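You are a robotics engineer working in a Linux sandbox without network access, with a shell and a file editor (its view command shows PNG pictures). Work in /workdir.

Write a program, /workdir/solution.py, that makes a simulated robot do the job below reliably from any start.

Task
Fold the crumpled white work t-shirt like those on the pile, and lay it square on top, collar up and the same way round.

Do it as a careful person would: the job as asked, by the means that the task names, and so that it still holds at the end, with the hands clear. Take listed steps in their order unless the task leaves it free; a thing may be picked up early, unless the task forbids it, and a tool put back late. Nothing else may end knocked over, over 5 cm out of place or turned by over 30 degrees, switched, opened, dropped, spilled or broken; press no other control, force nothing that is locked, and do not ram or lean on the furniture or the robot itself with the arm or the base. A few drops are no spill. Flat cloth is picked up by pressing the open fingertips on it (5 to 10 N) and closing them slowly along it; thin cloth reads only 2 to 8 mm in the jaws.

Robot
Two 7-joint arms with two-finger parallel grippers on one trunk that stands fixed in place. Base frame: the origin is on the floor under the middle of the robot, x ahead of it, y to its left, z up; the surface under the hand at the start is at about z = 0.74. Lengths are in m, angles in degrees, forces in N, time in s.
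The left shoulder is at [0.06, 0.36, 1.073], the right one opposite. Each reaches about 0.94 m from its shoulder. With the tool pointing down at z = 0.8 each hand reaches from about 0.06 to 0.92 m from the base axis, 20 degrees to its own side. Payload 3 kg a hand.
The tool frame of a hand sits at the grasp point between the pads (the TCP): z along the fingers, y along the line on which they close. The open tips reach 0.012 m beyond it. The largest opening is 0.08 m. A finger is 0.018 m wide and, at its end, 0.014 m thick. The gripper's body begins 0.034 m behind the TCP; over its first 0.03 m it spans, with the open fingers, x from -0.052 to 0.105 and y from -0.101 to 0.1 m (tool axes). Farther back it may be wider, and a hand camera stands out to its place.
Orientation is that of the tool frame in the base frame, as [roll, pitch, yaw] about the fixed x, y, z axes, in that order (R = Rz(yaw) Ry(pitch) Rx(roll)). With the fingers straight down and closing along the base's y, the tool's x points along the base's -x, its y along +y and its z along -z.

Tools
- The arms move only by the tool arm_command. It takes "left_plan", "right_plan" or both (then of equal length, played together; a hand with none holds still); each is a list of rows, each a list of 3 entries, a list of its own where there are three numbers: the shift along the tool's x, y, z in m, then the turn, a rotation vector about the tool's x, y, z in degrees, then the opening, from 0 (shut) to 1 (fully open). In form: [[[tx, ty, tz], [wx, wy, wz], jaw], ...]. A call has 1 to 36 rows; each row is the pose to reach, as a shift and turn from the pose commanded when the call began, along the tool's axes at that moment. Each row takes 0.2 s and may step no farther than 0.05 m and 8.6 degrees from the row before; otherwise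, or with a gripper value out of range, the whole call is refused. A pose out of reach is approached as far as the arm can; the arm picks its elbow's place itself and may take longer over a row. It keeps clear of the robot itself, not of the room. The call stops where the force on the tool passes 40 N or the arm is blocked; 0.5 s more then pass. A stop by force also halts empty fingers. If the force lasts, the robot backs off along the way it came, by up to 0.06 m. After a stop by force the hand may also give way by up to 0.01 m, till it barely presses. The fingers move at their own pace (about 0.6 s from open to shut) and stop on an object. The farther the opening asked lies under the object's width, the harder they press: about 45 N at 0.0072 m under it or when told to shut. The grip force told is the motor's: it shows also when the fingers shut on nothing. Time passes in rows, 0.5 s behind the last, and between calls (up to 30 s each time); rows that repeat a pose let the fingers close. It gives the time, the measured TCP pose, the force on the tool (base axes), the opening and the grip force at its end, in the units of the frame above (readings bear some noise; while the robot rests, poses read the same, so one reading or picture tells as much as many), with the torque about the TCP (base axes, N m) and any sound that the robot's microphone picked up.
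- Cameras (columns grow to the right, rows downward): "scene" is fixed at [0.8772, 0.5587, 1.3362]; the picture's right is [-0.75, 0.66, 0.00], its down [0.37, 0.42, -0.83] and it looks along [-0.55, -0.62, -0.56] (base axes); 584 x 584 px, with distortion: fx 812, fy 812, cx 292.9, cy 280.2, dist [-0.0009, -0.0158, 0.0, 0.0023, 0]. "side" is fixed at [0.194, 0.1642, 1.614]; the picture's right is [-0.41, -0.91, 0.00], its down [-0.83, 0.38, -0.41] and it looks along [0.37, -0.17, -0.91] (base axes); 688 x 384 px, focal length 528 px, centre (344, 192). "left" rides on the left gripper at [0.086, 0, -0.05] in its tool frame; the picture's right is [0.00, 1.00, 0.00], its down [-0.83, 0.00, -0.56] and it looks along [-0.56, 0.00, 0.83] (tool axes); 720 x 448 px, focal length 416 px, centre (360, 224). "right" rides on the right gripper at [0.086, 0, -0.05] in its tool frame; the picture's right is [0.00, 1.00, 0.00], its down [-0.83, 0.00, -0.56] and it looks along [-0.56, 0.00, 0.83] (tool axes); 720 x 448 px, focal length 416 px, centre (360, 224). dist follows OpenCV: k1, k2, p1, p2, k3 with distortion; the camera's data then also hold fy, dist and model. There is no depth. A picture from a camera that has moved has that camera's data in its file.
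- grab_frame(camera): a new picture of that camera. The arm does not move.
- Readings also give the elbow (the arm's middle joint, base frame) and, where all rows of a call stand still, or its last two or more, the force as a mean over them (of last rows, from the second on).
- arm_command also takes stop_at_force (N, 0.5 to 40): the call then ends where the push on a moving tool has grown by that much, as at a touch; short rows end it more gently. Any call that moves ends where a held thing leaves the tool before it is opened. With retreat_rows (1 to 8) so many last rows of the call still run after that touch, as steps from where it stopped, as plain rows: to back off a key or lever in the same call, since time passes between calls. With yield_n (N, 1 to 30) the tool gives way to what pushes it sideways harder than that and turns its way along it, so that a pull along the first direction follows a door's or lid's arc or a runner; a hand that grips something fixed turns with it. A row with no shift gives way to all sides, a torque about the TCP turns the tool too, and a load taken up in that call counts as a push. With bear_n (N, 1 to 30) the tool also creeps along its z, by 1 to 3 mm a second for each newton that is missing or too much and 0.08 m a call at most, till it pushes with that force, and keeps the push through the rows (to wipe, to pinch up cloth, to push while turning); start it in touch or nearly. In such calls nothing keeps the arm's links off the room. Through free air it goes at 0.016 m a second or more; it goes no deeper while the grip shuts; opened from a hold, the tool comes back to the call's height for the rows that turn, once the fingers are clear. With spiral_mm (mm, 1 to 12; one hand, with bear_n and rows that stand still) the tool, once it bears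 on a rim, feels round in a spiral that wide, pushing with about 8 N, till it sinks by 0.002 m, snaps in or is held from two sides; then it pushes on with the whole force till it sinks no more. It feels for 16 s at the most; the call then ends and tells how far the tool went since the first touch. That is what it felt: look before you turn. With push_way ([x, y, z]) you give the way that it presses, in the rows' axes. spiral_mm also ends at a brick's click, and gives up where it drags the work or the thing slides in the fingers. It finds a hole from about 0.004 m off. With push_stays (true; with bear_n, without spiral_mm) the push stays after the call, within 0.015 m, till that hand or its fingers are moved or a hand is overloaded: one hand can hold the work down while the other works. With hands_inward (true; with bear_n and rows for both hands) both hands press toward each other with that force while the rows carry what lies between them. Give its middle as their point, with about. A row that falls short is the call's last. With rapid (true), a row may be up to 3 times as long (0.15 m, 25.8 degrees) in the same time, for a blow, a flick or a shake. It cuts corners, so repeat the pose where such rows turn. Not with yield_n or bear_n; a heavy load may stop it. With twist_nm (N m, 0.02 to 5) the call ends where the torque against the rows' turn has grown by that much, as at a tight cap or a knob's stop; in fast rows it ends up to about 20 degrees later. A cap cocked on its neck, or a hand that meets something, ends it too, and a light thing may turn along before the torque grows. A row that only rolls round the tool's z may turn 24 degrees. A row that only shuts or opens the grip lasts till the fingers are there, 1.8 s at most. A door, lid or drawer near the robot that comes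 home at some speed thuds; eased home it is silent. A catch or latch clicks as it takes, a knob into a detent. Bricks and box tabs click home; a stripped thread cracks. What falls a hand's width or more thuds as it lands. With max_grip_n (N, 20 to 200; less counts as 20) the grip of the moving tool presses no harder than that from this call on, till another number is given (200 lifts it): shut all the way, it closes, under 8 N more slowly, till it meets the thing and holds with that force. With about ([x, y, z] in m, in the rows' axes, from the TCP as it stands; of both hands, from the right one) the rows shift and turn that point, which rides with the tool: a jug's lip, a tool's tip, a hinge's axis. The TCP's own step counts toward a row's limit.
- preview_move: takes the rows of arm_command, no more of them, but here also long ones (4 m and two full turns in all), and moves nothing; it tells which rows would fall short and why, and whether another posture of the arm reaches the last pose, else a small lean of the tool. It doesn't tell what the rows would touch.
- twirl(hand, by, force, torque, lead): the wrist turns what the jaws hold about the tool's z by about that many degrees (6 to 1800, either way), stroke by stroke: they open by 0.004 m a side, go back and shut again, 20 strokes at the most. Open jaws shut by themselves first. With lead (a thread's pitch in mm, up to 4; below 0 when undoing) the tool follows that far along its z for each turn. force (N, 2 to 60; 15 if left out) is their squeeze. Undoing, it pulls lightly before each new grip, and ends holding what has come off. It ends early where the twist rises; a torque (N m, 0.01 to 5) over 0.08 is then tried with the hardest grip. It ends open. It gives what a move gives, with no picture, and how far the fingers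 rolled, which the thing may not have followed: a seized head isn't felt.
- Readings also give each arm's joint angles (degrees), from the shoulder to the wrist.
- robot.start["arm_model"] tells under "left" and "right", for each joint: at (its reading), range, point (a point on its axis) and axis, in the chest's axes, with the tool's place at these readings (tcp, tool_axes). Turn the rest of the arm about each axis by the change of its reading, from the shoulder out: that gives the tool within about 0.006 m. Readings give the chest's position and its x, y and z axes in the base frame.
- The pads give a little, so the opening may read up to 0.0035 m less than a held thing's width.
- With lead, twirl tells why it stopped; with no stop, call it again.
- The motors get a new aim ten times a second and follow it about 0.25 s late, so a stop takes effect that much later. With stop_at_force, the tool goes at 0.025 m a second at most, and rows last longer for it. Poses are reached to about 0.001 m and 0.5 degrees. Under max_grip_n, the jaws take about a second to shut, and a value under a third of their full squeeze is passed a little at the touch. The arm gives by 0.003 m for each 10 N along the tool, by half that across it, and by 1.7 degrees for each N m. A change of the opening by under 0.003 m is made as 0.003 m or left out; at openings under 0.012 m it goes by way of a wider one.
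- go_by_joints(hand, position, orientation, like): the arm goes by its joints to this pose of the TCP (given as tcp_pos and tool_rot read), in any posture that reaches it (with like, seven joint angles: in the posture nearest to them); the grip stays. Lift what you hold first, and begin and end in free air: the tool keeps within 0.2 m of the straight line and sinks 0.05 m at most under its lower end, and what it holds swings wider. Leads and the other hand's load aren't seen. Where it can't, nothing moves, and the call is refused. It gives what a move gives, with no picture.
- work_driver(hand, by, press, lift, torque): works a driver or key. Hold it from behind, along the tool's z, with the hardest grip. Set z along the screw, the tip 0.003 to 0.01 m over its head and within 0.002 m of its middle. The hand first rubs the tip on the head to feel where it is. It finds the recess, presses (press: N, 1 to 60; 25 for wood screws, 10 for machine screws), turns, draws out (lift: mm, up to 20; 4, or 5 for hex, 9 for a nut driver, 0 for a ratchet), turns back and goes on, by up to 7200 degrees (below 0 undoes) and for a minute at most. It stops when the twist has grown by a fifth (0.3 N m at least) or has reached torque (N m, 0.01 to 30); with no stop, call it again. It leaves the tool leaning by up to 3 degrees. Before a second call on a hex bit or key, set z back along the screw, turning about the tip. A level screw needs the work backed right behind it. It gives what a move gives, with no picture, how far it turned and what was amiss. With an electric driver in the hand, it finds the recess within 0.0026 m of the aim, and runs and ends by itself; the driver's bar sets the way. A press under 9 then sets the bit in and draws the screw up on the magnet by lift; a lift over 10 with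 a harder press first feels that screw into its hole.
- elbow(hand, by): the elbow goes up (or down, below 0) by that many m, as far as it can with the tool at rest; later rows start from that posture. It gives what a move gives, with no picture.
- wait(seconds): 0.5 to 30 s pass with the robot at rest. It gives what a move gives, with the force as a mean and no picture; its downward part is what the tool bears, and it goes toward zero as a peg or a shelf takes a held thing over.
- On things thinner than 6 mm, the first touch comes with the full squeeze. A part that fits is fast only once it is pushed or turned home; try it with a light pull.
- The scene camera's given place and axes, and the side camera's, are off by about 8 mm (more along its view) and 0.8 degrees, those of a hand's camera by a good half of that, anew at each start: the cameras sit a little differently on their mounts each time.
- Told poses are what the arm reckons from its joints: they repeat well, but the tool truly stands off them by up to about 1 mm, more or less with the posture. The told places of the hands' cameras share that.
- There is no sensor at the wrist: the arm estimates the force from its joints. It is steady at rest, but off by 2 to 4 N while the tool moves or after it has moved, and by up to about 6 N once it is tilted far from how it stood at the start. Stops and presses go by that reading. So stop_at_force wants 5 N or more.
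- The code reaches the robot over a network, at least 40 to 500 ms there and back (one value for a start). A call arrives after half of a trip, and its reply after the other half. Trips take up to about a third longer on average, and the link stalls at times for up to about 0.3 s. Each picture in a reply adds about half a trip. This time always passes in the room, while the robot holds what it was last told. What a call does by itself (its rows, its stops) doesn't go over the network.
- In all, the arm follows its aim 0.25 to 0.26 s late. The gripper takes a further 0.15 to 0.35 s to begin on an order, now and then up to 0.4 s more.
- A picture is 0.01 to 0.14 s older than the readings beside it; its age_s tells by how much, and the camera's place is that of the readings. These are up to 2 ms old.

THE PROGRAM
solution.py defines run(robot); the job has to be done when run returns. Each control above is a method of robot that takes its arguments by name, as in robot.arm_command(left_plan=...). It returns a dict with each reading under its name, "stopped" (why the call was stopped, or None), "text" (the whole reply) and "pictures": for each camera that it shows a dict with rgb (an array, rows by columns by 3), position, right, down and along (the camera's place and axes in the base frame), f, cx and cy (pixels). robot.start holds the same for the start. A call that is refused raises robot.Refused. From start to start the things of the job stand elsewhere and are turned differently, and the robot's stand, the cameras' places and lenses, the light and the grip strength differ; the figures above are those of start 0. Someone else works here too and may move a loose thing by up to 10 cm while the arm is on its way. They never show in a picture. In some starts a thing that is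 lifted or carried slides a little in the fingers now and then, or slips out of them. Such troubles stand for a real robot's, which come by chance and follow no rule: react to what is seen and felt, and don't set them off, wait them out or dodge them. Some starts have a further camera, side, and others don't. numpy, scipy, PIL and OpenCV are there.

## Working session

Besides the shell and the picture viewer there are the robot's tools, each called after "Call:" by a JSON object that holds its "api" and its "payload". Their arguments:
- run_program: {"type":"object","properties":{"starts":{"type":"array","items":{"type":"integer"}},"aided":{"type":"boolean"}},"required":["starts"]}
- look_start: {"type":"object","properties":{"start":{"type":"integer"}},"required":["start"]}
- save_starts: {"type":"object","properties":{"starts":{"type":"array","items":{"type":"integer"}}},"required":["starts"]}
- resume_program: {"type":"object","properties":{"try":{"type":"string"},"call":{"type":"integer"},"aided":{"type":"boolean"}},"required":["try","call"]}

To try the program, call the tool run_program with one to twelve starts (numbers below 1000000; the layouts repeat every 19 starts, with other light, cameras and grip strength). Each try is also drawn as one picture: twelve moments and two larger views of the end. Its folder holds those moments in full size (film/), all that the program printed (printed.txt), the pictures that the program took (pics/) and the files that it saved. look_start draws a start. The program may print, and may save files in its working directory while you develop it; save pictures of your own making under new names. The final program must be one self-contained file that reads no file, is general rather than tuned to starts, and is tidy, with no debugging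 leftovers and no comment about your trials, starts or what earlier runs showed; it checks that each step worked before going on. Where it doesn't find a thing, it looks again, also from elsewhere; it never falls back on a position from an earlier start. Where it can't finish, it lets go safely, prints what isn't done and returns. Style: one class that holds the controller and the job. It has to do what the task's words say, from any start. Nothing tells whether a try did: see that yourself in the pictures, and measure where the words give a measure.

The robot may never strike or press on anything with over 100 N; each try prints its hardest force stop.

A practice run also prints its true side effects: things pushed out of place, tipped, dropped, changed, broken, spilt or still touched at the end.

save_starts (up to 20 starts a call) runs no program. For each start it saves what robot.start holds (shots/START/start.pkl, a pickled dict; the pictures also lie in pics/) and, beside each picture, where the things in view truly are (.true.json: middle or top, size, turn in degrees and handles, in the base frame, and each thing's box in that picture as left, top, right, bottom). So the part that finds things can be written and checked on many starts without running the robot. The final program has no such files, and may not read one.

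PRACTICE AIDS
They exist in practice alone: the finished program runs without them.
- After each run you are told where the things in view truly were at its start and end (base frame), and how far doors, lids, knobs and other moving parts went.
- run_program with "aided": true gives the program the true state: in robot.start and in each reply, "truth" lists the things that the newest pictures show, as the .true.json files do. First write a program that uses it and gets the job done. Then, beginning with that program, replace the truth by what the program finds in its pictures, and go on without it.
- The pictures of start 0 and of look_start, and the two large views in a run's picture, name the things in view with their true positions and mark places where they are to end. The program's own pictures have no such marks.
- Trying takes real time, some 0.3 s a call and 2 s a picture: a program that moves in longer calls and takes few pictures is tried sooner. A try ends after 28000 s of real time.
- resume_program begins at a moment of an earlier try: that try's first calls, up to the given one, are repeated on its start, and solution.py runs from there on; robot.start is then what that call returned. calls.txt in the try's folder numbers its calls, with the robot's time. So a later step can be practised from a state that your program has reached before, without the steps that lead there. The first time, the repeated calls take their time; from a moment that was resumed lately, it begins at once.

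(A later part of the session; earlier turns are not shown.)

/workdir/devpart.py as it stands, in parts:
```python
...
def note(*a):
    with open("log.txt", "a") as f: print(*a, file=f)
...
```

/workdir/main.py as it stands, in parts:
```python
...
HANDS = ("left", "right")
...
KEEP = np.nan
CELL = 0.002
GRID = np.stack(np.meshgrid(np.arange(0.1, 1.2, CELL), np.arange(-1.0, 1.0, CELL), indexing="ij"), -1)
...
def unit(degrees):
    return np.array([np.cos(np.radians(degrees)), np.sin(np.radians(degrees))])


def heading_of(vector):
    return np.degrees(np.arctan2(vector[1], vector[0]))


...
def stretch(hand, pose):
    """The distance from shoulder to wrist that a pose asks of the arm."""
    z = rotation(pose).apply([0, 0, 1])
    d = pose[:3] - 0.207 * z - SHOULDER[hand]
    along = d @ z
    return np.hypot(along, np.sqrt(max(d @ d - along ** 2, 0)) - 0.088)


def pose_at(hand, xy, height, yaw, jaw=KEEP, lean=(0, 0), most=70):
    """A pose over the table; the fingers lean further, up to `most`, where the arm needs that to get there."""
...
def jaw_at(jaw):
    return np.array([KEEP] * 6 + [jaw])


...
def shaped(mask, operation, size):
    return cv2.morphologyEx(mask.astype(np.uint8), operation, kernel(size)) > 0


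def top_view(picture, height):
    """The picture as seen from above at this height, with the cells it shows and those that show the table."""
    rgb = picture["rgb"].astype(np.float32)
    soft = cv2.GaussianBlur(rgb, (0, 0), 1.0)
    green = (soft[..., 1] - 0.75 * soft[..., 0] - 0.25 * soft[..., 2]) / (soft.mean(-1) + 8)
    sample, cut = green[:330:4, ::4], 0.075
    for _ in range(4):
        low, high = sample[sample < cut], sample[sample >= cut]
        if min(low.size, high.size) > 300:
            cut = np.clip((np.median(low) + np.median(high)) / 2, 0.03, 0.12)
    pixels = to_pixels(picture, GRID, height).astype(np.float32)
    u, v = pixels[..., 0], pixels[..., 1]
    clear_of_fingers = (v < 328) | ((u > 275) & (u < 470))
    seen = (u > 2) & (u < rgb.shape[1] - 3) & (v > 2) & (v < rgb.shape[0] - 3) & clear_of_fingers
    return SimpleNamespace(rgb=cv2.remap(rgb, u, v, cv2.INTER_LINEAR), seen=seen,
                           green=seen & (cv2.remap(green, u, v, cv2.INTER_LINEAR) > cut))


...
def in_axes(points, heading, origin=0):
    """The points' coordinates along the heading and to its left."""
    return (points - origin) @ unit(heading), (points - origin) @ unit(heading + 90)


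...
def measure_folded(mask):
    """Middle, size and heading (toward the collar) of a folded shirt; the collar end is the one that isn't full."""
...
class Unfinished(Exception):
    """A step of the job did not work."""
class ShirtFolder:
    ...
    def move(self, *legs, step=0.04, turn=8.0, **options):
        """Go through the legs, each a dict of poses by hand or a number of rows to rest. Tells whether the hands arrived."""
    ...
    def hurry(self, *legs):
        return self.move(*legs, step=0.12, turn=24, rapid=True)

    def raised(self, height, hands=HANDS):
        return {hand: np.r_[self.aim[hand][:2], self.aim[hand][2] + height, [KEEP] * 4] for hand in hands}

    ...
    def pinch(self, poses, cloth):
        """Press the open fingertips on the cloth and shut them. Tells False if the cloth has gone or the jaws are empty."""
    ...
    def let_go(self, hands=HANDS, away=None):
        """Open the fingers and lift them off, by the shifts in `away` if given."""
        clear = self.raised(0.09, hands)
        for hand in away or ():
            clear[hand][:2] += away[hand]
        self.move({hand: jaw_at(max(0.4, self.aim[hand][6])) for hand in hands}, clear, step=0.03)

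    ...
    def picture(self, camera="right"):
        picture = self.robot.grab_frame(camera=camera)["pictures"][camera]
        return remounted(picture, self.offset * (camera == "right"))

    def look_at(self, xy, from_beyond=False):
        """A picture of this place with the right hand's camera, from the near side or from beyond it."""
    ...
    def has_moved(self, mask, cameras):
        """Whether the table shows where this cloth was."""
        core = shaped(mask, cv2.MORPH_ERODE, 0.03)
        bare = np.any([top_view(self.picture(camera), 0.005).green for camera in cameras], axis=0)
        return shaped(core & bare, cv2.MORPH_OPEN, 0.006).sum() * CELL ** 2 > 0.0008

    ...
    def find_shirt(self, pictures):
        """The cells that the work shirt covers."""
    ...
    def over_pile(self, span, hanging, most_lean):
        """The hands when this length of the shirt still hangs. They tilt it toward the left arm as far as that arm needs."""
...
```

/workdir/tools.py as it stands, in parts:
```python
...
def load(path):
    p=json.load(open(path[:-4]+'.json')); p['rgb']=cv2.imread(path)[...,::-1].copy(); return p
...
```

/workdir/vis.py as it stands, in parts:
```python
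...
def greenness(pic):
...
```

View /workdir/v/a.jpg

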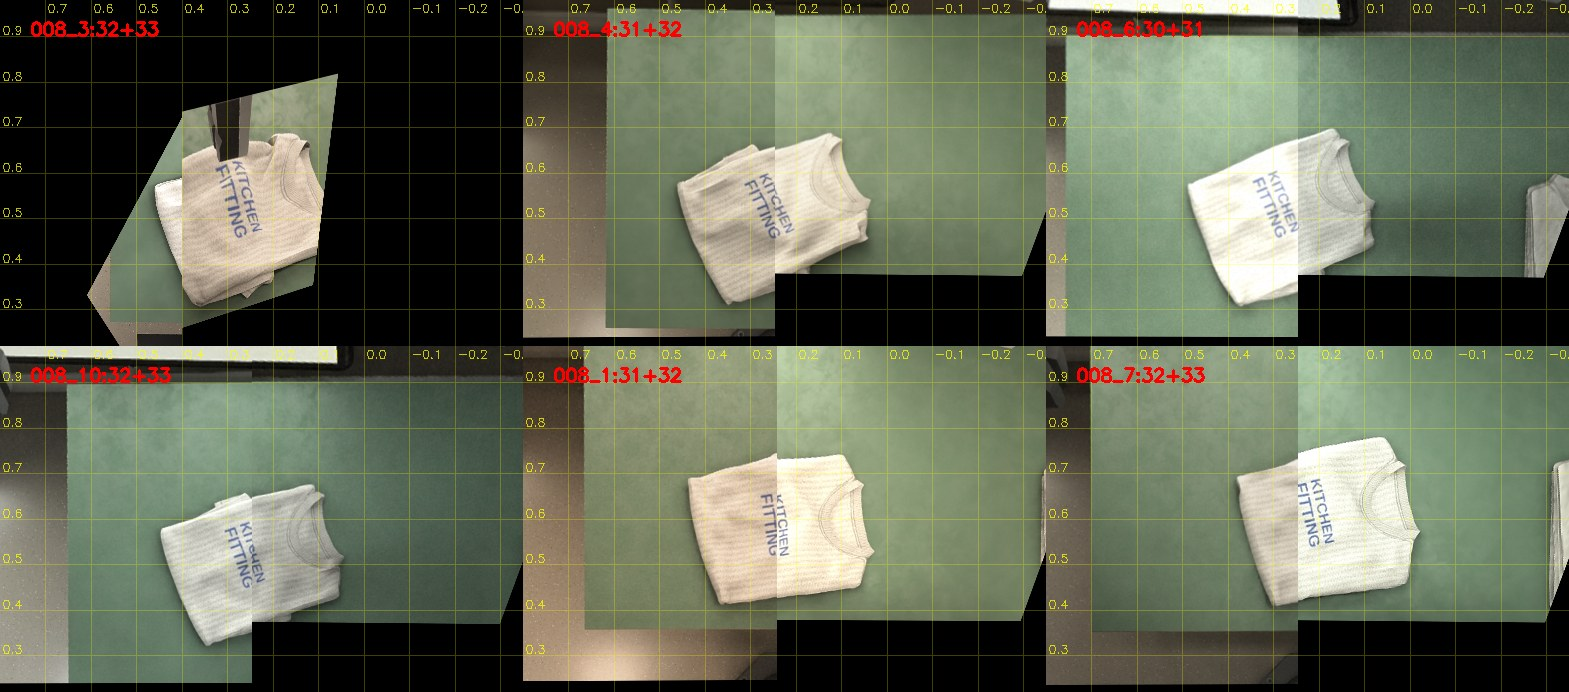

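View /workdir/v/b.jpg

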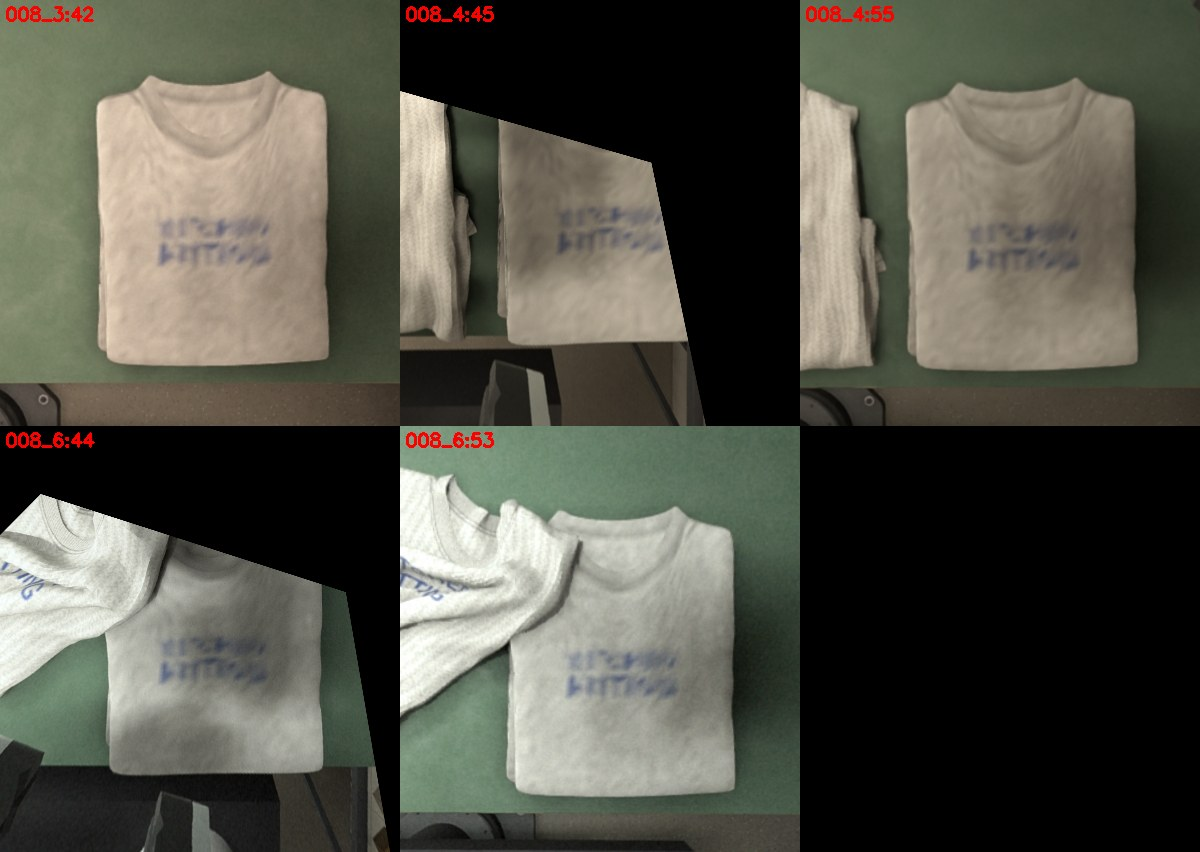

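View /workdir/v/s013.jpg

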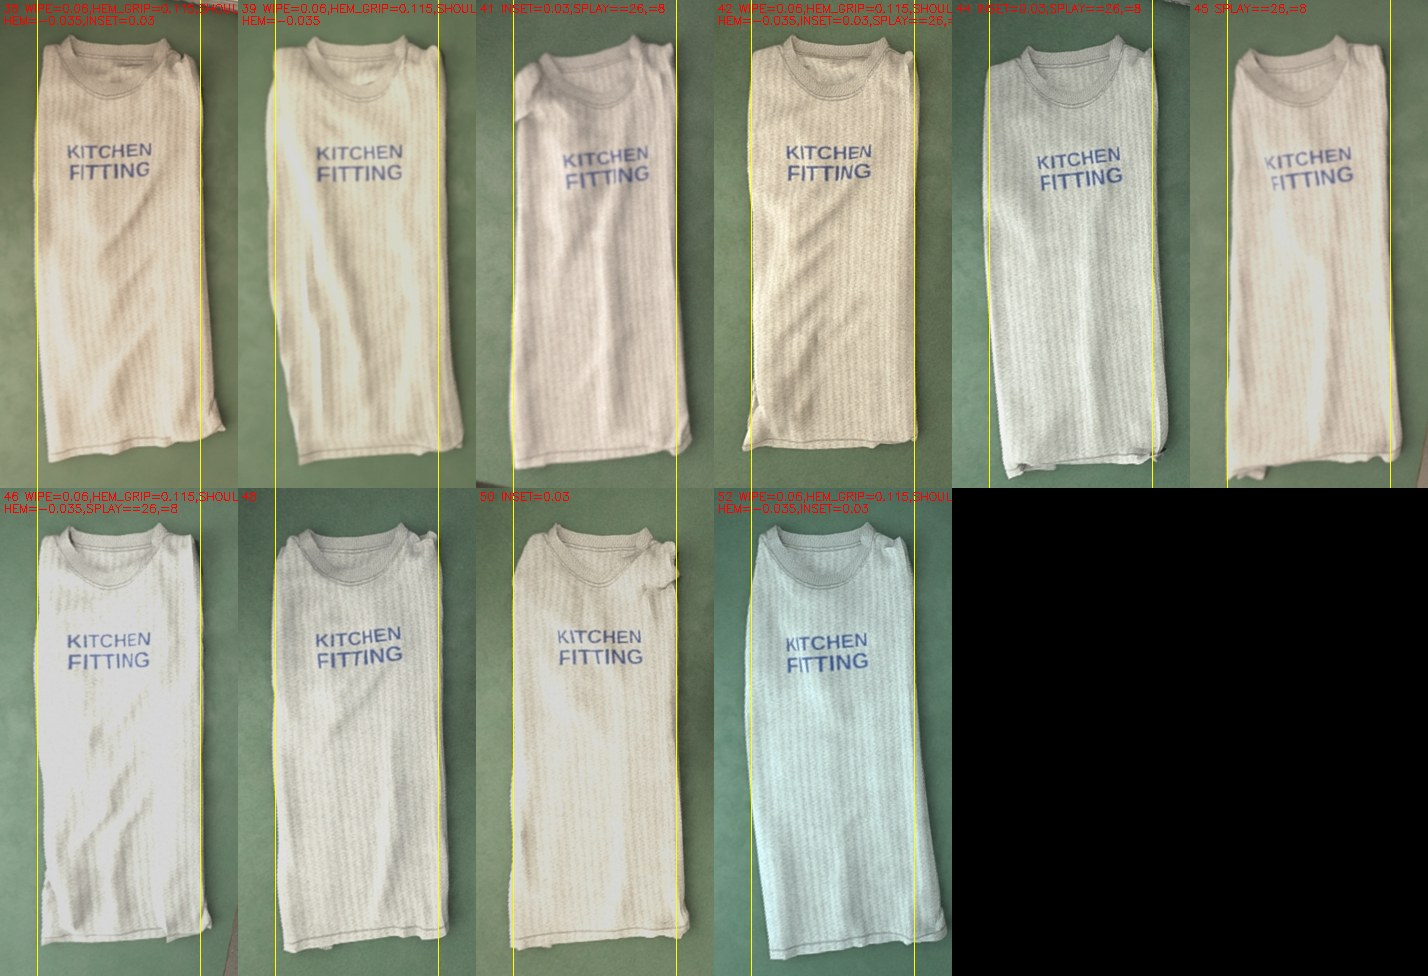

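```bash
cd /workdir && cat > /tmp/t.py <<'E'
import sys; sys.path.insert(0,'/workdir')
import numpy as np, main as M
from types import SimpleNamespace as N
P=[[0.469, -0.394], [0.569, -0.494], [0.519, -0.444], [0.469, -0.594], [0.469, -0.544], [0.469, -0.444], [0.419, -0.394], [0.569, -0.444], [0.569, -0.444], [0.569, -0.394], [0.419, -0.494], [0.419, -0.444], [0.419, -0.544], [0.469, -0.494], [0.519, -0.494], [0.469, -0.444], [0.419, -0.444], [0.469, -0.494], [0.419, -0.444]]
f=M.ShirtFolder.__new__(M.ShirtFolder)
for n,p in enumerate(P):
    f.pile=N(centre=np.array(p),heading=0,length=0.36,width=0.28)
    o=[]
    for h in [0.39]+list(np.linspace(0.35,0,8)):
        q=f.over_pile(0.2,h,min(60,46+200*h)); o.append('%2d/%2d'%(q['right'][3]-90,np.linalg.norm(q['left'][4:6])))
    print(n,p,' '.join(o))
E
python /tmp/t.py; grep -n "def slide" -A22 exp012.py; cat mock2.py | head -120
```

```text
0 [0.469, -0.394]  0/47  0/37  0/24  0/12  0/12  0/12  0/12  0/12  0/12
1 [0.569, -0.494] 17/59 15/59 10/59  5/59  0/51  0/34  0/24  0/16  0/15
2 [0.519, -0.444]  7/59  4/59  0/49  0/33  0/21  0/12  0/12  0/12  0/12
3 [0.469, -0.594] 19/56 17/59 14/59 11/57  7/59  3/59  0/60  0/47  0/45
4 [0.469, -0.544] 13/59 11/58  6/59  1/59  0/43  0/32  0/26  0/20  0/19
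5 [0.469, -0.444]  2/59  0/53  0/36  0/23  0/13  0/12  0/12  0/12  0/12
6 [0.419, -0.394]  0/35  0/28  0/16  0/12  0/12  0/12  0/12  0/15  0/19
7 [0.569, -0.444] 12/59 10/58  4/58  0/46  0/30  0/20  0/12  0/12  0/12
8 [0.569, -0.444] 12/59 10/58  4/58  0/46  0/30  0/20  0/12  0/12  0/12
9 [0.569, -0.394]  7/59  4/59  0/48  0/30  0/18  0/12  0/12  0/12  0/12
10 [0.419, -0.494]  3/59  0/59  0/40  0/28  0/18  0/12  0/12  0/15  0/19
11 [0.419, -0.444]  0/48  0/40  0/26  0/15  0/12  0/12  0/12  0/15  0/19
12 [0.419, -0.544]  9/58  6/59  1/59  0/44  0/33  0/26  0/19  0/19  0/24
13 [0.469, -0.494]  7/59  5/58  0/55  0/37  0/26  0/16  0/12  0/12  0/12
14 [0.519, -0.494] 12/59 10/58  4/59  0/52  0/35  0/24  0/16  0/12  0/12
15 [0.469, -0.444]  2/59  0/53  0/36  0/23  0/13  0/12  0/12  0/12  0/12
16 [0.419, -0.444]  0/48  0/40  0/26  0/15  0/12  0/12  0/12  0/15  0/19
17 [0.469, -0.494]  7/59  5/58  0/55  0/37  0/26  0/16  0/12  0/12  0/12
18 [0.419, -0.444]  0/48  0/40  0/26  0/15  0/12  0/12  0/12  0/15  0/19
133:def slide(b, pile):
134-    px, py = pile[:2]
135-    p = lambda y, h: {"right": at("right", px + 0.015, y, h, 90, 1.0, lean=(0, 0))}
136-    b.go(p(py - 0.175, 0.15), step=0.1, turn=24, rapid=True, tag="side")
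137-    b.go(p(py - 0.175, 0.03), tag="down")
138-    b.go(p(py - 0.175, 0.02), p(py - 0.10, 0.02), step=0.015, tag="push1")
139-    b.go(p(py - 0.02, 0.02), step=0.015, tag="push2")
140-    b.go(p(py - 0.05, 0.02), p(py - 0.05, 0.2), tag="up")
141-    b.go({"right": at("right", pile[0] - 0.04, pile[1] + 0.1, 0.55, 0, 1, lean=(-22, 0))}, step=0.1, turn=24, rapid=True, tag="look")
142-    b.snap("right")
143-
144-CENTRES = np.array([[0.578, 0.126], [0.666, 0.024], [0.604, 0.107], [0.567, -0.074], [0.546, -0.019], [0.554, 0.088], [0.545, 0.146], [0.649, 0.069], [0.659, 0.081], [0.695, 0.155], [0.537, 0.046], [0.535, 0.09], [0.514, 0.0], [0.577, 0.044], [0.606, 0.049], [0.571, 0.104], [0.532, 0.087], [0.567, 0.066], [0.508, 0.079]])
145-PILES = [[0.469, -0.394], [0.569, -0.494], [0.519, -0.444], [0.469, -0.594], [0.469, -0.544], [0.469, -0.444], [0.419, -0.394], [0.569, -0.444], [0.569, -0.444], [0.569, -0.394], [0.419, -0.494], [0.419, -0.444], [0.419, -0.544], [0.469, -0.494], [0.519, -0.494], [0.469, -0.444], [0.419, -0.444], [0.469, -0.494], [0.419, -0.444]]
146-
147-def view(b, k, x=0.46):
148-    p = {"A": at("right", x, -0.05, 0.62, 0, 1, lean=(-18, 10)), "B": at("right", 0.62, 0.05, 0.42, 180, 1, lean=(25, 0)), "C": at("right", 0.42, -0.42, 0.6, 0, 1, lean=(-22, 0))}[k]
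149-    b.go({"right": p, "left": at("left", 0.5, 0.62, 0.45, -60, 1)}, step=0.12, turn=24, rapid=True, tag="view")
150-    return b.snap("right")
151-
152-D = dict(M=0, beta=12, sy=0.004, hy=0.055, sjaw=0.55, ds=0.02, dh=-0.04, lean=15, low=0.09, inset=0.045, cross=0.365, force=7, jaw=1.0, strokes=1, shut=4,
153-         splay=12, tip=15, tilt=30, slide=0)
154-VARIANTS = {3: dict(), 1: dict(hy=0.07), 4: dict(hy=0.045, ds=0.01), 14: dict(hy=0.07, ds=0.01, dh=-0.05), 7: dict(ds=0.0, dh=-0.03), 8: dict(hy=0.045, inset=0.055), 9: dict(hy=0.062),
155-            13: dict(hy=0.085, sy=0.012), 0: dict(inset=0.055, lean=0), 6: dict(hy=0.07, low=0.12), 12: dict(hy=0.062, lean=25, sy=0.012, ds=0.01), 2: dict(hy=0.062, sy=-0.004, ds=0.01, dh=-0.05)}
import sys,importlib.util,numpy as np,json,glob,cv2,os
from scipy.spatial.transform import Rotation as Rot
import mock,kin,gap
from cal import pic,remount
spec=importlib.util.spec_from_file_location('sol','/workdir/solution.py'); m=importlib.util.module_from_spec(spec); spec.loader.exec_module(m)
m.note=(lambda *a:print('  ',*a) if a and (str(a[0])[:5] in('VARIA','PILE','STRIP','Trace') or 'FAIL' in str(a[0])) else None)
REF=np.array([[0.347,0.364],[0.322,-0.059],[0.681,-0.191],[0.73,0.374]])
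def sprite(run,i,h,test):
    p=remount(pic(f'runs/{run}',i),np.load(f'dev/m_{run}.npy')); v=m.top_view(p,h)
    b=[b for b in m.blobs_of(m.shaped(v.seen&~v.green&(m.GRID[...,0]>test[2]),cv2.MORPH_OPEN,0.01),0.02) if b[int((test[0]-0.1)/0.002),int((test[1]+1)/0.002)]][0]
    return v.rgb,b
SH=sprite('012_start19',4,0.005,(0.5,0.1,0.275)); PI=sprite('012_start19',2,0.025,(0.469,-0.394,0.275)); ST=sprite('012_start20',23,0.005,(0.6,0.15,0.375))
rng=np.random.default_rng(0); TEX=cv2.GaussianBlur(rng.normal(0,1,m.GRID.shape[:2]).astype(np.float32),(0,0),2)*25
def put(W,spr,src,dst,deg):
    R=Rot.from_euler('z',-deg,degrees=True).as_matrix()[:2,:2]; Q=(m.GRID-dst)@R.T+src
    i,j=((Q[...,0]-0.1)/0.002).astype(np.float32),((Q[...,1]+1)/0.002).astype(np.float32)
    k=cv2.remap(spr[1].astype(np.uint8),j,i,cv2.INTER_NEAREST)>0; W[k]=cv2.remap(spr[0],j,i,cv2.INTER_LINEAR)[k]
class M2(mock.Mock):
    def __init__(s,n,pile=None):
        super().__init__(n); s.pile=np.array(m.PILES[n] if pile is None else pile)
        t=[t for t in sum([json.load(open(f))['things'] for f in glob.glob(f'shots/{n}/pics/*.true.json')],[]) if 'work' in t['name']][0]
        c=np.array(t['own_corners'])[:,:2]; A=REF-REF.mean(0); B=c-c.mean(0)
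        s.shirt=[SH,REF.mean(0),c.mean(0),np.degrees(np.arctan2((A[:,0]*B[:,1]-A[:,1]*B[:,0]).sum(),(A*B).sum()))]; s.held=None; s.mingap=9; s.npic=0
    def arm_command(s,**k):
        before={h:s.p[h][0][:2].copy() for h in s.p}
        opening=[h for h in s.p if k.get(h+'_plan') and k[h+'_plan'][0][2]>0.2 and s.st[h+'_grip_width']<0.01 and s.p[h][0][2]<0.83]
        r=super().arm_command(**k); r['stopped']=None; r['text']=''
        for h in s.p:
            r[h+'_joint angles']=s.q[h].tolist()
            if r[h+'_grip_width']<0.005: r[h+'_grip_width']=0.007
        g=[x for x in gap.gaps(s.q['left'],s.q['right']) if x[2]<2][0][0]; s.mingap=min(s.mingap,g)
        if 'bear_n' in k: s.held=before
        if len(opening)==1 and s.held is not None and s.shirt[0] is SH and before['right'][0]>0.55: s.shirt[2]=s.shirt[2]+0.8*(before['right']-s.held['right'])
        if len(opening)==2:
            d=before['left']-before['right']
            if np.linalg.norm(d)>0.45: s.shirt=[ST,np.array([0.55,-0.17]),before['right'],m.heading_of(d)-102]
            else: s.shirt=[PI,np.array([0.469,-0.394]),s.pile,0]; print('   release',{h:v.round(3).tolist() for h,v in before.items()})
        return r
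    def grab_frame(s,camera):
        s.npic+=1
        W=np.zeros(m.GRID.shape[:2]+(3,),np.float32)+[120,112,100]; X,Y=m.GRID[...,0],m.GRID[...,1]; px,py=s.pile
        t=(X>px-0.205)&(X<px+0.495)&(Y>py-0.225)&(Y<py+1.17); W[t]=(np.array([90,125,95])+TEX[...,None])[t]
        put(W,PI,np.array([0.469,-0.394]),s.pile,0); put(W,*s.shirt)
        P,R=s.p[camera if camera in s.p else 'right']
        p=dict(position=P+R.apply([0.086,0,-0.05]),right=R.apply([0,1,0.]),down=R.apply([-0.829,0,-0.559]),along=R.apply([-0.559,0,0.829]),f=416.,cx=360.,cy=224.)
        uv=np.stack(np.meshgrid(np.arange(720.),np.arange(448.)),-1).reshape(-1,2); Q=m.to_table(p,uv)[0].reshape(448,720,2)
        p['rgb']=cv2.remap(W.astype(np.float32),((Q[...,1]+1)/0.002).astype(np.float32),((Q[...,0]-0.1)/0.002).astype(np.float32),cv2.INTER_LINEAR,borderValue=(120,112,100)).clip(0,255).astype(np.uint8)
        p['rgb'][365:,30:185]=40; p['rgb'][365:,505:670]=40; s.pics=getattr(s,'pics',[])+[p['rgb'][::2,::2,::-1]]
        return {**s.st,'pictures':{camera:p}}
import tools
ims=[]
for a in sys.argv[1:]:
    n,*pl=a.split(','); print('START',a); r=M2(int(n),[float(x) for x in pl] or None); m.run(r); print('   time %.0f pics %d gap %.3f'%(r.st['time'],r.npic,r.mingap)); ims+=r.pics
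cv2.imwrite('v/o.jpg',tools.tile(ims[:32],4),[1,80])
```

Call:
{"api": "save_starts", "payload": {"starts": [62,81,100,119,138,157,176,195,214,68,87,106]}}

```text
shots/62: start.pkl, pics/000_scene.true.json, pics/000_right.true.json, pics/000_left.true.json, pics/000_side.true.json
shots/81: start.pkl, pics/000_scene.true.json, pics/000_right.true.json, pics/000_left.true.json, pics/000_side.true.json
shots/100: start.pkl, pics/000_scene.true.json, pics/000_right.true.json, pics/000_left.true.json, pics/000_side.true.json
shots/119: start.pkl, pics/000_scene.true.json, pics/000_right.true.json, pics/000_left.true.json, pics/000_side.true.json
shots/138: start.pkl, pics/000_scene.true.json, pics/000_right.true.json, pics/000_left.true.json, pics/000_side.true.json
shots/157: start.pkl, pics/000_scene.true.json, pics/000_right.true.json, pics/000_left.true.json, pics/000_side.true.json
shots/176: start.pkl, pics/000_scene.true.json, pics/000_right.true.json, pics/000_left.true.json, pics/000_side.true.json
shots/195: start.pkl, pics/000_scene.true.json, pics/000_right.true.json, pics/000_left.true.json, pics/000_side.true.json
shots/214: start.pkl, pics/000_scene.true.json, pics/000_right.true.json, pics/000_left.true.json, pics/000_side.true.json
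shots/68: start.pkl, pics/000_scene.true.json, pics/000_right.true.json, pics/000_left.true.json, pics/000_side.true.json
shots/87: start.pkl, pics/000_scene.true.json, pics/000_right.true.json, pics/000_left.true.json, pics/000_side.true.json
shots/106: start.pkl, pics/000_scene.true.json, pics/000_right.true.json, pics/000_left.true.json, pics/000_side.true.json
```

```bash
cd /workdir && cat mock.py && grep -n "grip_across\|lay_on_pile" runs/013_start44/log.txt | cut -c1-330
```

```text
import pickle,json,glob,sys,numpy as np,importlib.util
from scipy.spatial.transform import Rotation as Rot
import kin
class Refused(Exception): pass
class Mock:
    Refused=Refused
    def __init__(s,n,check=True):
        s.start=pickle.load(open(f'/workdir/shots/{n}/start.pkl','rb'))
        s.start['truth']=json.load(open(f'/workdir/shots/{n}/pics/000_side.true.json'))['things']
        s.st=dict(s.start); s.check=check
        s.p={h:(np.array(s.st[h+'_tcp_pos']),Rot.from_euler('xyz',s.st[h+'_tool_rot'],degrees=True)) for h in('left','right')}
        s.q={h:np.array(s.st[h+'_joint angles']) for h in s.p}
    def arm_command(s,left_plan=None,right_plan=None,rapid=False,**k):
        s.st=dict(s.st)
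        for h,pl in(('left',left_plan),('right',right_plan)):
            if pl is None: continue
            assert 1<=len(pl)<=36
            p0,r0=s.p[h]; lp=np.zeros(3); lr=Rot.identity()
            for i,(t,w,j) in enumerate(pl):
                r=Rot.from_rotvec(np.radians(w)); m=3 if rapid else 1
                assert np.linalg.norm(np.array(t)-lp)<=0.05*m+1e-9 and np.degrees((lr.inv()*r).magnitude())<=8.6*m and 0<=j<=1,(h,i,t,w,j)
                lp=np.array(t); lr=r; P=p0+r0.apply(t); R=r0*r
                if s.check and (i%4==3 or i==len(pl)-1):
                    q,e=kin.ik(h,P,R.as_matrix(),s.q[h]); s.q[h]=q
                    if e>0.003: print('   !! short',h,i,P.round(3),round(e,3),q.round(0))
            s.p[h]=(P,R); s.st[h+'_tcp_pos']=P.round(4).tolist(); s.st[h+'_tool_rot']=R.as_euler('xyz',degrees=True).round(1).tolist(); s.st[h+'_grip_width']=max(0.004,j*0.08)
        s.st['time']+=0.2*len(left_plan or right_plan)+0.6
        return s.st
    def grab_frame(s,camera): return s.start
if __name__=='__main__':
    spec=importlib.util.spec_from_file_location('sol','/workdir/solution.py'); m=importlib.util.module_from_spec(spec); spec.loader.exec_module(m)
    for n in sys.argv[1:]: print('START',n); m.run(Mock(int(n)))
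25:[47.0] pinch<grip_across   | l [0.7099, 0.2098, 0.8934] F=[0.0, -0.9, -0.1] w=0.0794 g=0.1 q=[-13, 55, 38, 68, -18, 88, -147] | r [0.4927, 0.1673, 0.8942] F=[-1.0, -0.6, -1.6] w=0.08 g=0.1 q=[41, 33, 12, 101, -17, 42, 52]
28:[49.1] pinch<grip_across   | l [0.7109, 0.2115, 0.7643] F=[0.9, -0.1, 0.1] w=0.0794 g=0.1 q=[-11, 66, 34, 66, -22, 79, -149] | r [0.4914, 0.1664, 0.7637] F=[-0.1, -1.7, -0.6] w=0.08 g=0.1 q=[44, 47, 8, 98, -21, 30, 55]
29:[53.7] pinch<grip_across   | l [0.7076, 0.2109, 0.7579] F=[0.4, 1.9, 8.9] w=0.0067 g=23.0 q=[-11, 67, 33, 67, -22, 78, -149] | r [0.4936, 0.1678, 0.7584] F=[-2.5, -0.9, 6.6] w=0.0067 g=24.1 q=[44, 48, 8, 98, -22, 29, 56]
30:[57.0] lay_on_pile<do_job   | l [0.7089, 0.2099, 1.187] F=[2.5, 1.3, -1.5] w=0.0065 g=22.2 q=[-14, 37, 43, 55, -12, 104, -148] | r [0.4886, 0.1655, 1.1846] F=[-1.2, 0.5, -2.7] w=0.0065 g=24.4 q=[40, 19, 15, 79, -10, 77, 45]
31:[64.1] lay_on_pile<do_job   | l [0.6072, -0.2724, 1.1893] F=[1.9, -0.8, -0.8] w=0.0061 g=20.8 q=[26, 45, 37, 53, -10, 57, -40] | r [0.6102, -0.4992, 1.1906] F=[0.0, -1.3, -2.7] w=0.0061 g=22.4 q=[2, 2, -19, 98, 8, 82, -109]
32:   pic 9 ('lay_on_pile<do_job', 'right', np.float64(64.1))
33:[70.0] lay_on_pile<do_job   | l [0.2617, -0.2819, 0.811] F=[0.5, -0.1, 3.2] w=0.0061 g=20.5 q=[29, 51, 42, 110, -9, 15, -26] | r [0.2642, -0.5085, 0.8128] F=[-0.3, 0.3, -0.3] w=0.0061 g=22.5 q=[-8, -2, -28, 169, -6, 33, -121]
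34:[72.7] let_go<lay_on_pile   | l [0.2818, -0.2422, 0.9004] F=[1.4, 0.1, 0.9] w=0.0319 g=0.1 q=[15, 39, 53, 119, -5, 22, -28] | r [0.2838, -0.5092, 0.9015] F=[0.4, 1.7, -0.8] w=0.0321 g=0.0 q=[-10, -21, -25, 165, -12, 55, -114]
35:[74.6] lay_on_pile<do_job   | l [0.4508, -0.0517, 1.0412] F=[2.0, 0.1, -0.5] w=0.0319 g=0.0 q=[-6, 8, 54, 117, -8, 59, -38] | r [0.4499, -0.446, 1.0406] F=[0.2, -0.6, -1.6] w=0.0321 g=0.1 q=[-5, -24, -7, 148, -3, 56, -70]
```

```bash
cd /workdir && cp main.py dev/main_013.py && python - <<'E'
s=open('main.py').read()
s=s.replace('''    return SimpleNamespace(rgb=cv2.remap(rgb, u, v, cv2.INTER_LINEAR), seen=seen,
                           green=seen & (cv2.remap(green, u, v, cv2.INTER_LINEAR) > cut))''','''    greenness = cv2.remap(green, u, v, cv2.INTER_LINEAR)
    return SimpleNamespace(rgb=cv2.remap(rgb, u, v, cv2.INTER_LINEAR), seen=seen, greenness=greenness, green=seen & (greenness > cut))''')
s=s.replace('''        bare = np.any([top_view(self.picture(camera), 0.005).green for camera in cameras], axis=0)
        return shaped(core & bare, cv2.MORPH_OPEN, 0.006).sum() * CELL ** 2 > 0.0008''','''        around = shaped(mask, cv2.MORPH_DILATE, 0.12) & ~shaped(mask, cv2.MORPH_DILATE, 0.03) & self.table
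        for camera in cameras:
            view = top_view(self.picture(camera), 0.005)
            inside, outside = view.greenness[core & view.seen], view.greenness[around & view.seen]
            if min(inside.size, outside.size) > 200:
                cut = 0.35 * np.percentile(inside, 30) + 0.65 * np.percentile(outside, 70)
                if shaped(core & view.seen & (view.greenness > cut), cv2.MORPH_OPEN, 0.008).sum() * CELL ** 2 > 0.0008:
                    return True
        return False''')
open('main.py','w').write(s)
E
cat > exp014.py <<'E'

class Exp(Dev):
    REV = 0; HEAP = 0; AXIAL = 0; PEEL = 0.22; ROLL = 0; FAST = 0; IL = IR = 0.03; P = 0; TH = 0.18; TB = 0.1; PD = 0.02; PJ = 1.0; PI = 0.025; ORIGIN = None
    SPLAY = {"left": 24, "right": 8}
    def has_moved(self, mask, cameras): return False
    def lay_in_z(self):
        heading, top, width = self.LAY_HEADING, 0.55, 0.28
        away, along = unit(heading), unit(heading + 90)
        origin = np.array(self.ORIGIN or [0.55, max(-0.17, self.pile.centre[1] + 0.24)])
        def line(out, height, span, bulge=0, sag=0.015, lean=0, ax=0):
            shoulder, hem = bulge * self.LAY_SHOULDER, bulge * self.LAY_HEM
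            return {"right": pose_at("right", origin + ax * along + (out + shoulder) * away, height + shoulder, heading + 90, lean=lean * away),
                    "left": pose_at("left", origin + (ax + span) * along + (out + hem) * away, height + sag + hem, heading - 180, lean=lean * away)}
        self.move(self.raised(0.1), line(0.06, top, 0.56))
        self.move(line(0.06, top, 0.635), step=0.02, stop_at_force=8)
        span = np.linalg.norm((self.aim["left"] - self.aim["right"])[:2]) - 0.008
        self.move(*[line(out, top, span) for out in (0.06, 0.01, 0.11, 0.11, -0.02, -0.02, 0.01)], step=0.14, turn=20, rapid=True)
        if self.REV:
            r = self.REV; a = self.AXIAL
            self.move(line(0.05, 0.58, span), line(0.28 - a * 0.6, 0.58, span, ax=a), 3, step=0.035)
            self.picture()
            self.move(line(0.26 - a * 0.6, 0.55, span, ax=a), line(r, 0.29 + r, span, 0.5), step=0.025)
            self.picture()
        else:
            self.move(line(2 * width - top, top, span), 3)
        lean = self.LAY_LEAN
        mid = [line(0.11, 0.205, span, 0.4, 0.01, lean), line(0.15, 0.13, span, 0, 0.005, lean)] if self.HEAP else [line(0.16, self.LAY_LOW, span, 0, 0.005, lean)]
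        self.move(line(width, width, span, 1), line(width, width - 0.005, span, 1), *mid, line(0.1, 0.05 + 0.02 * self.HEAP, span, 0, 0.005, lean), line(0, 0.028, span, 0, 0, lean), step=0.03)
        self.let_go()
        return origin + span / 2 * along + width / 2 * away

    def abreast(self, centre, heading, height, span, jaw=KEEP, most=70, roll=0):
        out = unit(heading - 90); cos, sin = unit(roll)
        return {hand: pose_at(hand, centre + side * span / 2 * cos * out, height - side * span / 2 * sin, heading - 180 - 90 * side, jaw,
                              -(side * self.SPLAY[hand] + roll) * out, max(most, self.SPLAY[hand])) for hand, side in zip(HANDS, (1, -1))}

    def over_pile(self, span, hanging, most_lean):
        pile = self.pile
        ahead, left, up = np.r_[unit(pile.heading), 0], np.r_[unit(pile.heading + 90), 0], np.array([0, 0, 1.0])
        free = min(hanging, self.LEAF + 0.005)
        foot = (np.r_[pile.centre, 0.06 + 0.012 * max(0, 1 - hanging / 0.03) + hanging - free] + (self.SIDE * free / self.LEAF + (self.IR - self.IL) / 2) * left
                + (self.OVERHANG - pile.length / 2 + free * 1.02 - min(0.03, 0.6 * hanging)) * ahead)
        for k in range(int(self.ROLL * np.clip((hanging - 0.15) / 0.2, 0, 1)), 100):
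            tilt = min(k, 30 * min(1, hanging / 0.12))
            cos, sin = unit(tilt)
            sideways = np.r_[unit(pile.heading + 90 + tilt), 0]
            poses = {}
            for hand, side in zip(HANDS, (1, -1)):
                place = (foot + 0.004 * (k - tilt) * left + (free * sin + side * span / 2 * cos) * sideways + (free * cos - side * span / 2 * sin) * up)
                tip = 15 * max(0, 1 - hanging / 0.3) if hand == "right" else np.clip((0.325 - place[0]) * 280, 0, 20)
                lean = -(side * self.SPLAY[hand] + tilt) * sideways[:2] - [tip, 0]
                poses[hand] = pose_at(hand, place[:2], place[2], pile.heading + tilt - 90 * side, KEEP, lean, most_lean)
            if stretch("left", poses["left"]) < 0.708: break
        return poses

    def grip_across(self, strip):
        strip.centre = strip.centre + (self.IR - self.IL) / 2 * unit(strip.heading - 90)
        span = strip.width - self.IL - self.IR
        if not self.pinch(self.abreast(strip.centre, strip.heading, 0.024, span, 1.0, 25), strip.mask): raise Unfinished("no grip")
        return strip, span

    def clear(self):
        self.hurry({"left": pose_at("left", (0.45, -0.05), 0.3, -90), "right": pose_at("right", (0.45, self.pile.centre[1] - 0.05), 0.3, 60)})

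    def lay_on_pile(self, strip, span):
        span += self.TAUT
        if self.P: return self.by_shoulders(strip, span)
        top, v = 0.43, unit(strip.heading)
        rise = [self.abreast(strip.centre - self.PEEL * part * v, strip.heading, height, span, roll=self.ROLL * part)
                for part, height in ((0.15, 0.08), (0.55, 0.2), (1, 0.33), (1, 0.38 if self.FAST else top))]
        c = strip.centre - self.PEEL * v
        landing = [self.over_pile(span, hanging, min(60, 46 + 200 * hanging)) for hanging in np.linspace(0.35, 0, 8)]
        if self.FAST:
            self.move(*rise[:3], step=0.035)
            end = self.over_pile(span, self.LEAF + 0.025, 60)
            mid = [{h: rise[3][h] + (end[h] - rise[3][h]) * t + [0, 0, 0.03 * (1 - t), 0, 0, 0, 0] for h in HANDS} for t in (0, 0.2, 0.4, 0.6, 0.8, 1)]
            landing = [self.over_pile(span, hanging, min(60, 46 + 200 * hanging)) for hanging in (0.36, 0.31, 0.26, 0.21, 0.16, 0.12, 0.09, 0.06, 0.03, 0)]
            self.move(*mid, *landing, step=0.14, turn=25, rapid=True)
        else:
            turning = [self.abreast(c + (np.array([0.6, -0.15]) - c) * part, strip.heading + (self.pile.heading + 180 - strip.heading) * part, top, span, roll=self.ROLL)
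                       for part in (0.25, 0.5, 0.75, 1)]
            self.move(*rise, *turning, 2, step=0.035)
            self.picture("scene"); self.picture()
            self.move(self.over_pile(span, self.LEAF + 0.025, 60), 4, *landing, step=0.03)
        self.let_go(away={"left": (0.02, 0.04), "right": (0.02, 0)})
        self.clear()

    def by_shoulders(self, strip, span):
        c, hd, v, h, back = strip.centre, strip.heading, unit(strip.heading), self.TH, self.TB
        end = -back + (0.29 - h) + 0.32
        self.move(self.abreast(c - back * v, hd, h, span), self.abreast(c + (end - 0.12) * v, hd, h * 0.9, span), self.abreast(c + (end - 0.03) * v, hd, 0.1, span, most=35),
                  self.abreast(c + end * v, hd, 0.04, span, most=26), step=0.025)
        self.let_go()
        self.move(self.raised(0.1))
        mask = self.find_shirt([self.look_at(c + (end - 0.2) * v)])
        k = measure_folded(mask); note("PACKET", k)
        hd = (k.heading + 180) % 360
        if abs(hd - strip.heading) > 90: hd = (hd + 180) % 360
        along, across = in_axes(GRID[mask], hd, k.centre)
        span = k.width - 2 * self.PI
        edge = [along[abs(across - s * span / 2) < 0.004].min() for s in (1, -1)]; note("EDGE", edge, along.min(), along.max())
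        c = k.centre + (np.mean(edge) + self.PD) * unit(hd); hang = along.max() - np.mean(edge) - self.PD
        self.SPLAY = {"left": 14, "right": 10}
        if not self.pinch(self.abreast(c, hd, 0.03, span, self.PJ, 25), mask): raise Unfinished("no grip")
        span += 0.003; top = 0.43; pile = self.pile
        turning = [self.abreast(c + (np.array([0.5, -0.15]) - c) * part, hd + (pile.heading + 180 - hd) * part, top, span) for part in (0.25, 0.5, 0.75, 1)]
        self.move(self.abreast(c, hd, 0.08, span), self.abreast(c + 0.1 * unit(hd), hd, 0.28, span), self.abreast(c + 0.1 * unit(hd), hd, top, span), *turning, 2, step=0.035)
        self.picture("scene"); self.picture()
        a = unit(pile.heading); near = pile.centre - (pile.length / 2 - 0.005) * a
        def over(d, h, most=70): return self.abreast(near + d * a, pile.heading + 180, h, span, most=most)
        self.move(over(0.03, top), over(0.02, hang + 0.06), 3, over(0.04, hang + 0.03), over(hang - 0.06, 0.13, 50), over(hang, 0.075, 45), step=0.03)
        self.move({h: jaw_at(0.6) for h in HANDS}, 1)
        self.move({h: self.aim[h] + [0.012, 0, 0.0, 0, 0, 0, 0] for h in HANDS}, self.raised(0.09))
        self.clear()

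    def survey(self):
        shirt = ShirtFolder.survey(self)
        key = tuple(np.round(self.robot.start["pictures"]["scene"]["position"], 3))
        V = VARIANTS[KEYS[key]]; self.__dict__.update(V)
        note("VARIANT", KEYS[key], V); note("OFFSET", self.offset.round(5).tolist()); note("PILE", self.pile); note("SHIRT", GRID[shirt.mask].mean(0).round(3), shirt.heading)
        return shirt
Dev = Exp
E
cat > variants.py <<'E'
PP = dict(P=1, LAY_HEADING=22, ORIGIN=(0.57, -0.22), IL=0.02, IR=0.02, SPLAY={"left": 12, "right": 12})
VARIANTS = {62: dict(), 81: dict(REV=0.135, PEEL=0), 100: dict(REV=0.135), 119: dict(REV=0.135, IL=0.045, ROLL=10), 138: dict(REV=0.135, IR=0.045),
            157: dict(REV=0.11, IL=0.04, IR=0.04), 176: dict(REV=0.135, HEAP=1), 195: dict(REV=0.15, AXIAL=0.12), 214: dict(REV=0.135, FAST=1),
            68: dict(PP, LEAF=0.355), 87: dict(PP, LEAF=0.35, TH=0.21, TB=0.08, PD=0.012, PJ=0.8), 106: dict(PP, LEAF=0.36, TH=0.15, TB=0.13, PD=0.028)}
E
cat > mk.py <<'E'
import sys,pickle,numpy as np
exec(open('variants.py').read())
K={tuple(float(x) for x in np.round(pickle.load(open(f'shots/{s}/start.pkl','rb'))['pictures']['scene']['position'],3)):s for s in VARIANTS}
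assert len(K)==len(VARIANTS)
open('solution.py','w').write(''.join(open(f).read() for f in ['main.py','devpart.py']+sys.argv[1:]+['variants.py'])+f'KEYS = {K}\n')
print(list(VARIANTS))
E
python mk.py exp014.py && sed -i 's/s.pile=np.array(m.PILES\[n\] if/s.pile=np.array(m.PILES[n%19] if/' mock2.py && python mock2.py 62 81 119 195 214 68 2>&1 | cut -c1-200
```

```text
[62, 81, 100, 119, 138, 157, 176, 195, 214, 68, 87, 106]
START 62
   VARIANT 62 {}
   PILE namespace(centre=array([ 0.45955474, -0.44491985]), heading=np.float64(0.48060691632099417), length=np.float64(0.3399880386239898), width=np.float64(0.2673662862381278))
   STRIP [0.5877, 0.1909] 100.6 0.265 0.693
   release {'left': [0.319, -0.342], 'right': [0.321, -0.55]}
   time 57 pics 8 gap 0.288
START 81
   VARIANT 81 {'REV': 0.135, 'PEEL': 0}
   PILE namespace(centre=array([ 0.45956322, -0.4449198 ]), heading=np.float64(0.4805147732176626), length=np.float64(0.3400048161432237), width=np.float64(0.26736602609043464))
   STRIP [0.5878, 0.1909] 100.6 0.265 0.692
   release {'left': [0.32, -0.343], 'right': [0.322, -0.551]}
   time 60 pics 10 gap 0.297
START 119
   VARIANT 119 {'REV': 0.135, 'IL': 0.045, 'ROLL': 10}
   PILE namespace(centre=array([ 0.45955474, -0.44491985]), heading=np.float64(0.48060691632099417), length=np.float64(0.3399880386239898), width=np.float64(0.2673662862381278))
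   STRIP [0.5876, 0.1909] 100.6 0.265 0.693
   release {'left': [0.32, -0.358], 'right': [0.321, -0.55]}
   time 60 pics 10 gap 0.299
START 195
   VARIANT 195 {'REV': 0.15, 'AXIAL': 0.12}
   PILE namespace(centre=array([ 0.45955474, -0.44491985]), heading=np.float64(0.48060691632099417), length=np.float64(0.3399880386239898), width=np.float64(0.2673662862381278))
   STRIP [0.5876, 0.1909] 100.6 0.265 0.693
   release {'left': [0.319, -0.342], 'right': [0.321, -0.55]}
   time 60 pics 10 gap 0.290
START 214
   VARIANT 214 {'REV': 0.135, 'FAST': 1}
   PILE namespace(centre=array([ 0.45955474, -0.44491985]), heading=np.float64(0.48060691632099417), length=np.float64(0.3399880386239898), width=np.float64(0.2673662862381278))
   STRIP [0.5878, 0.1909] 100.6 0.265 0.693
   release {'left': [0.32, -0.342], 'right': [0.321, -0.55]}
   time 53 pics 8 gap 0.292
START 68
   VARIANT 68 {'P': 1, 'LAY_HEADING': 22, 'ORIGIN': (0.57, -0.22), 'IL': 0.02, 'IR': 0.02, 'SPLAY': {'left': 12, 'right': 12}, 'LEAF': 0.355}
   PILE namespace(centre=array([ 0.41078375, -0.44513669]), heading=np.float64(0.49832308987219914), length=np.float64(0.34150001782556866), width=np.float64(0.26699012529451605))
   STRIP [0.5481, 0.1328] 110.5 0.265 0.693
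   release {'left': [0.539, 0.482], 'right': [0.325, 0.402]}
   Traceback (most recent call last):
  File "/workdir/solution.py", line 610, in run
    try: Dev(robot).do_job()
         ~~~~~~~~~~~~~~~~~^^
  File "/workdir/solution.py", line 606, in do_job
    super().do_job()
    ~~~~~~~~~~~~~~^^
  File "/workdir/solution.py", line 564, in do_job
    self.lay_on_pile(*self.grip_across(strip))
    ~~~~~~~~~~~~~~~~^^^^^^^^^^^^^^^^^^^^^^^^^^
  File "/workdir/solution.py", line 678, in lay_on_pile
    if self.P: return self.by_shoulders(strip, span)
                      ~~~~~~~~~~~~~~~~~^^^^^^^^^^^^^
  File "/workdir/solution.py", line 706, in by_shoulders
    mask = self.find_shirt([self.look_at(c + (end - 0.2) * v)])
  File "/workdir/solution.py", line 417, in find_shirt
    raise Unfinished("the work shirt was not found")
sol.Unfinished: the work shirt was not found

~~~~~~~~~~~~^^^^^^^^^^^^^
  File "/workdir/solution.py", line 706, in by_shoulders
    mask = self.find_shirt([self.look_at(c + (end - 0.2) * v)])
  File "/workdir/solution.py", line 417, in find_shirt
    raise Unfinished("the work shirt was not found")
sol.Unfinished: the work shirt was not found

   time 50 pics 8 gap 0.353
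```

```bash
cd /workdir && python - <<'E'
s=open('mock2.py').read()
s=s.replace("            else: s.shirt=[PI","            elif before['right'][1]>0.1: hd=m.heading_of(d)+90; s.shirt=[PI,np.array([0.469,-0.394]),(before['left']+before['right'])/2-0.17*m.unit(hd),hd-180]\n            else: s.shirt=[PI")
open('mock2.py','w').write(s)
E
sed -i "s/('VARIA','PILE','STRIP','Trace')/('VARIA','PILE','STRIP','Trace','PACKE','EDGE')/" mock2.py; python mock2.py 68 87 106 2>&1 | cut -c1-200
```

```text
START 68
   VARIANT 68 {'P': 1, 'LAY_HEADING': 22, 'ORIGIN': (0.57, -0.22), 'IL': 0.02, 'IR': 0.02, 'SPLAY': {'left': 12, 'right': 12}, 'LEAF': 0.355}
   PILE namespace(centre=array([ 0.41078375, -0.44513669]), heading=np.float64(0.49832308987219914), length=np.float64(0.34150001782556866), width=np.float64(0.26699012529451605))
   STRIP [0.5481, 0.1328] 110.5 0.265 0.693
   PACKET namespace(centre=array([0.48784022, 0.28365613]), heading=np.float64(-68.92409039322281), length=np.float64(0.357785421564206), width=np.float64(0.27750106923882045))
   EDGE [np.float64(-0.15603306542086876), np.float64(-0.15431620858772047)] -0.17889271078210303 0.17889271078210295
   release {'left': [0.559, -0.328], 'right': [0.561, -0.559]}
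   time 73 pics 9 gap 0.353
START 87
   VARIANT 87 {'P': 1, 'LAY_HEADING': 22, 'ORIGIN': (0.57, -0.22), 'IL': 0.02, 'IR': 0.02, 'SPLAY': {'left': 12, 'right': 12}, 'LEAF': 0.35, 'TH': 0.21, 'TB': 0.08, 'PD': 0.012, 'PJ': 0.8}
   PILE namespace(centre=array([ 0.41095608, -0.44514049]), heading=np.float64(0.5178478492379006), length=np.float64(0.34111838083405777), width=np.float64(0.2670285086476838))
   STRIP [0.5502, 0.1285] 110.5 0.265 0.692
   PACKET namespace(centre=array([0.49350133, 0.27081409]), heading=np.float64(-68.95486131219049), length=np.float64(0.356530888126714), width=np.float64(0.27763075675531823))
   EDGE [np.float64(-0.1572952929730342), np.float64(-0.15474015879262112)] -0.17826544406335695 0.178265444063357
   release {'left': [0.567, -0.328], 'right': [0.57, -0.559]}
   time 73 pics 9 gap 0.387
START 106
   VARIANT 106 {'P': 1, 'LAY_HEADING': 22, 'ORIGIN': (0.57, -0.22), 'IL': 0.02, 'IR': 0.02, 'SPLAY': {'left': 12, 'right': 12}, 'LEAF': 0.36, 'TH': 0.15, 'TB': 0.13, 'PD': 0.028}
   PILE namespace(centre=array([ 0.41143246, -0.44511655]), heading=np.float64(0.571634289495624), length=np.float64(0.34006289246770116), width=np.float64(0.2671463394740266))
   STRIP [0.5467, 0.1377] 110.4 0.266 0.693
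   PACKET namespace(centre=array([0.48738916, 0.28910582]), heading=np.float64(-69.00428219988166), length=np.float64(0.35727327151721966), width=np.float64(0.27757312557863184))
   EDGE [np.float64(-0.15770389456806122), np.float64(-0.15495752740715682)] -0.17863663575860989 0.17863663575860986
   release {'left': [0.552, -0.327], 'right': [0.555, -0.559]}
   time 72 pics 9 gap 0.391
```

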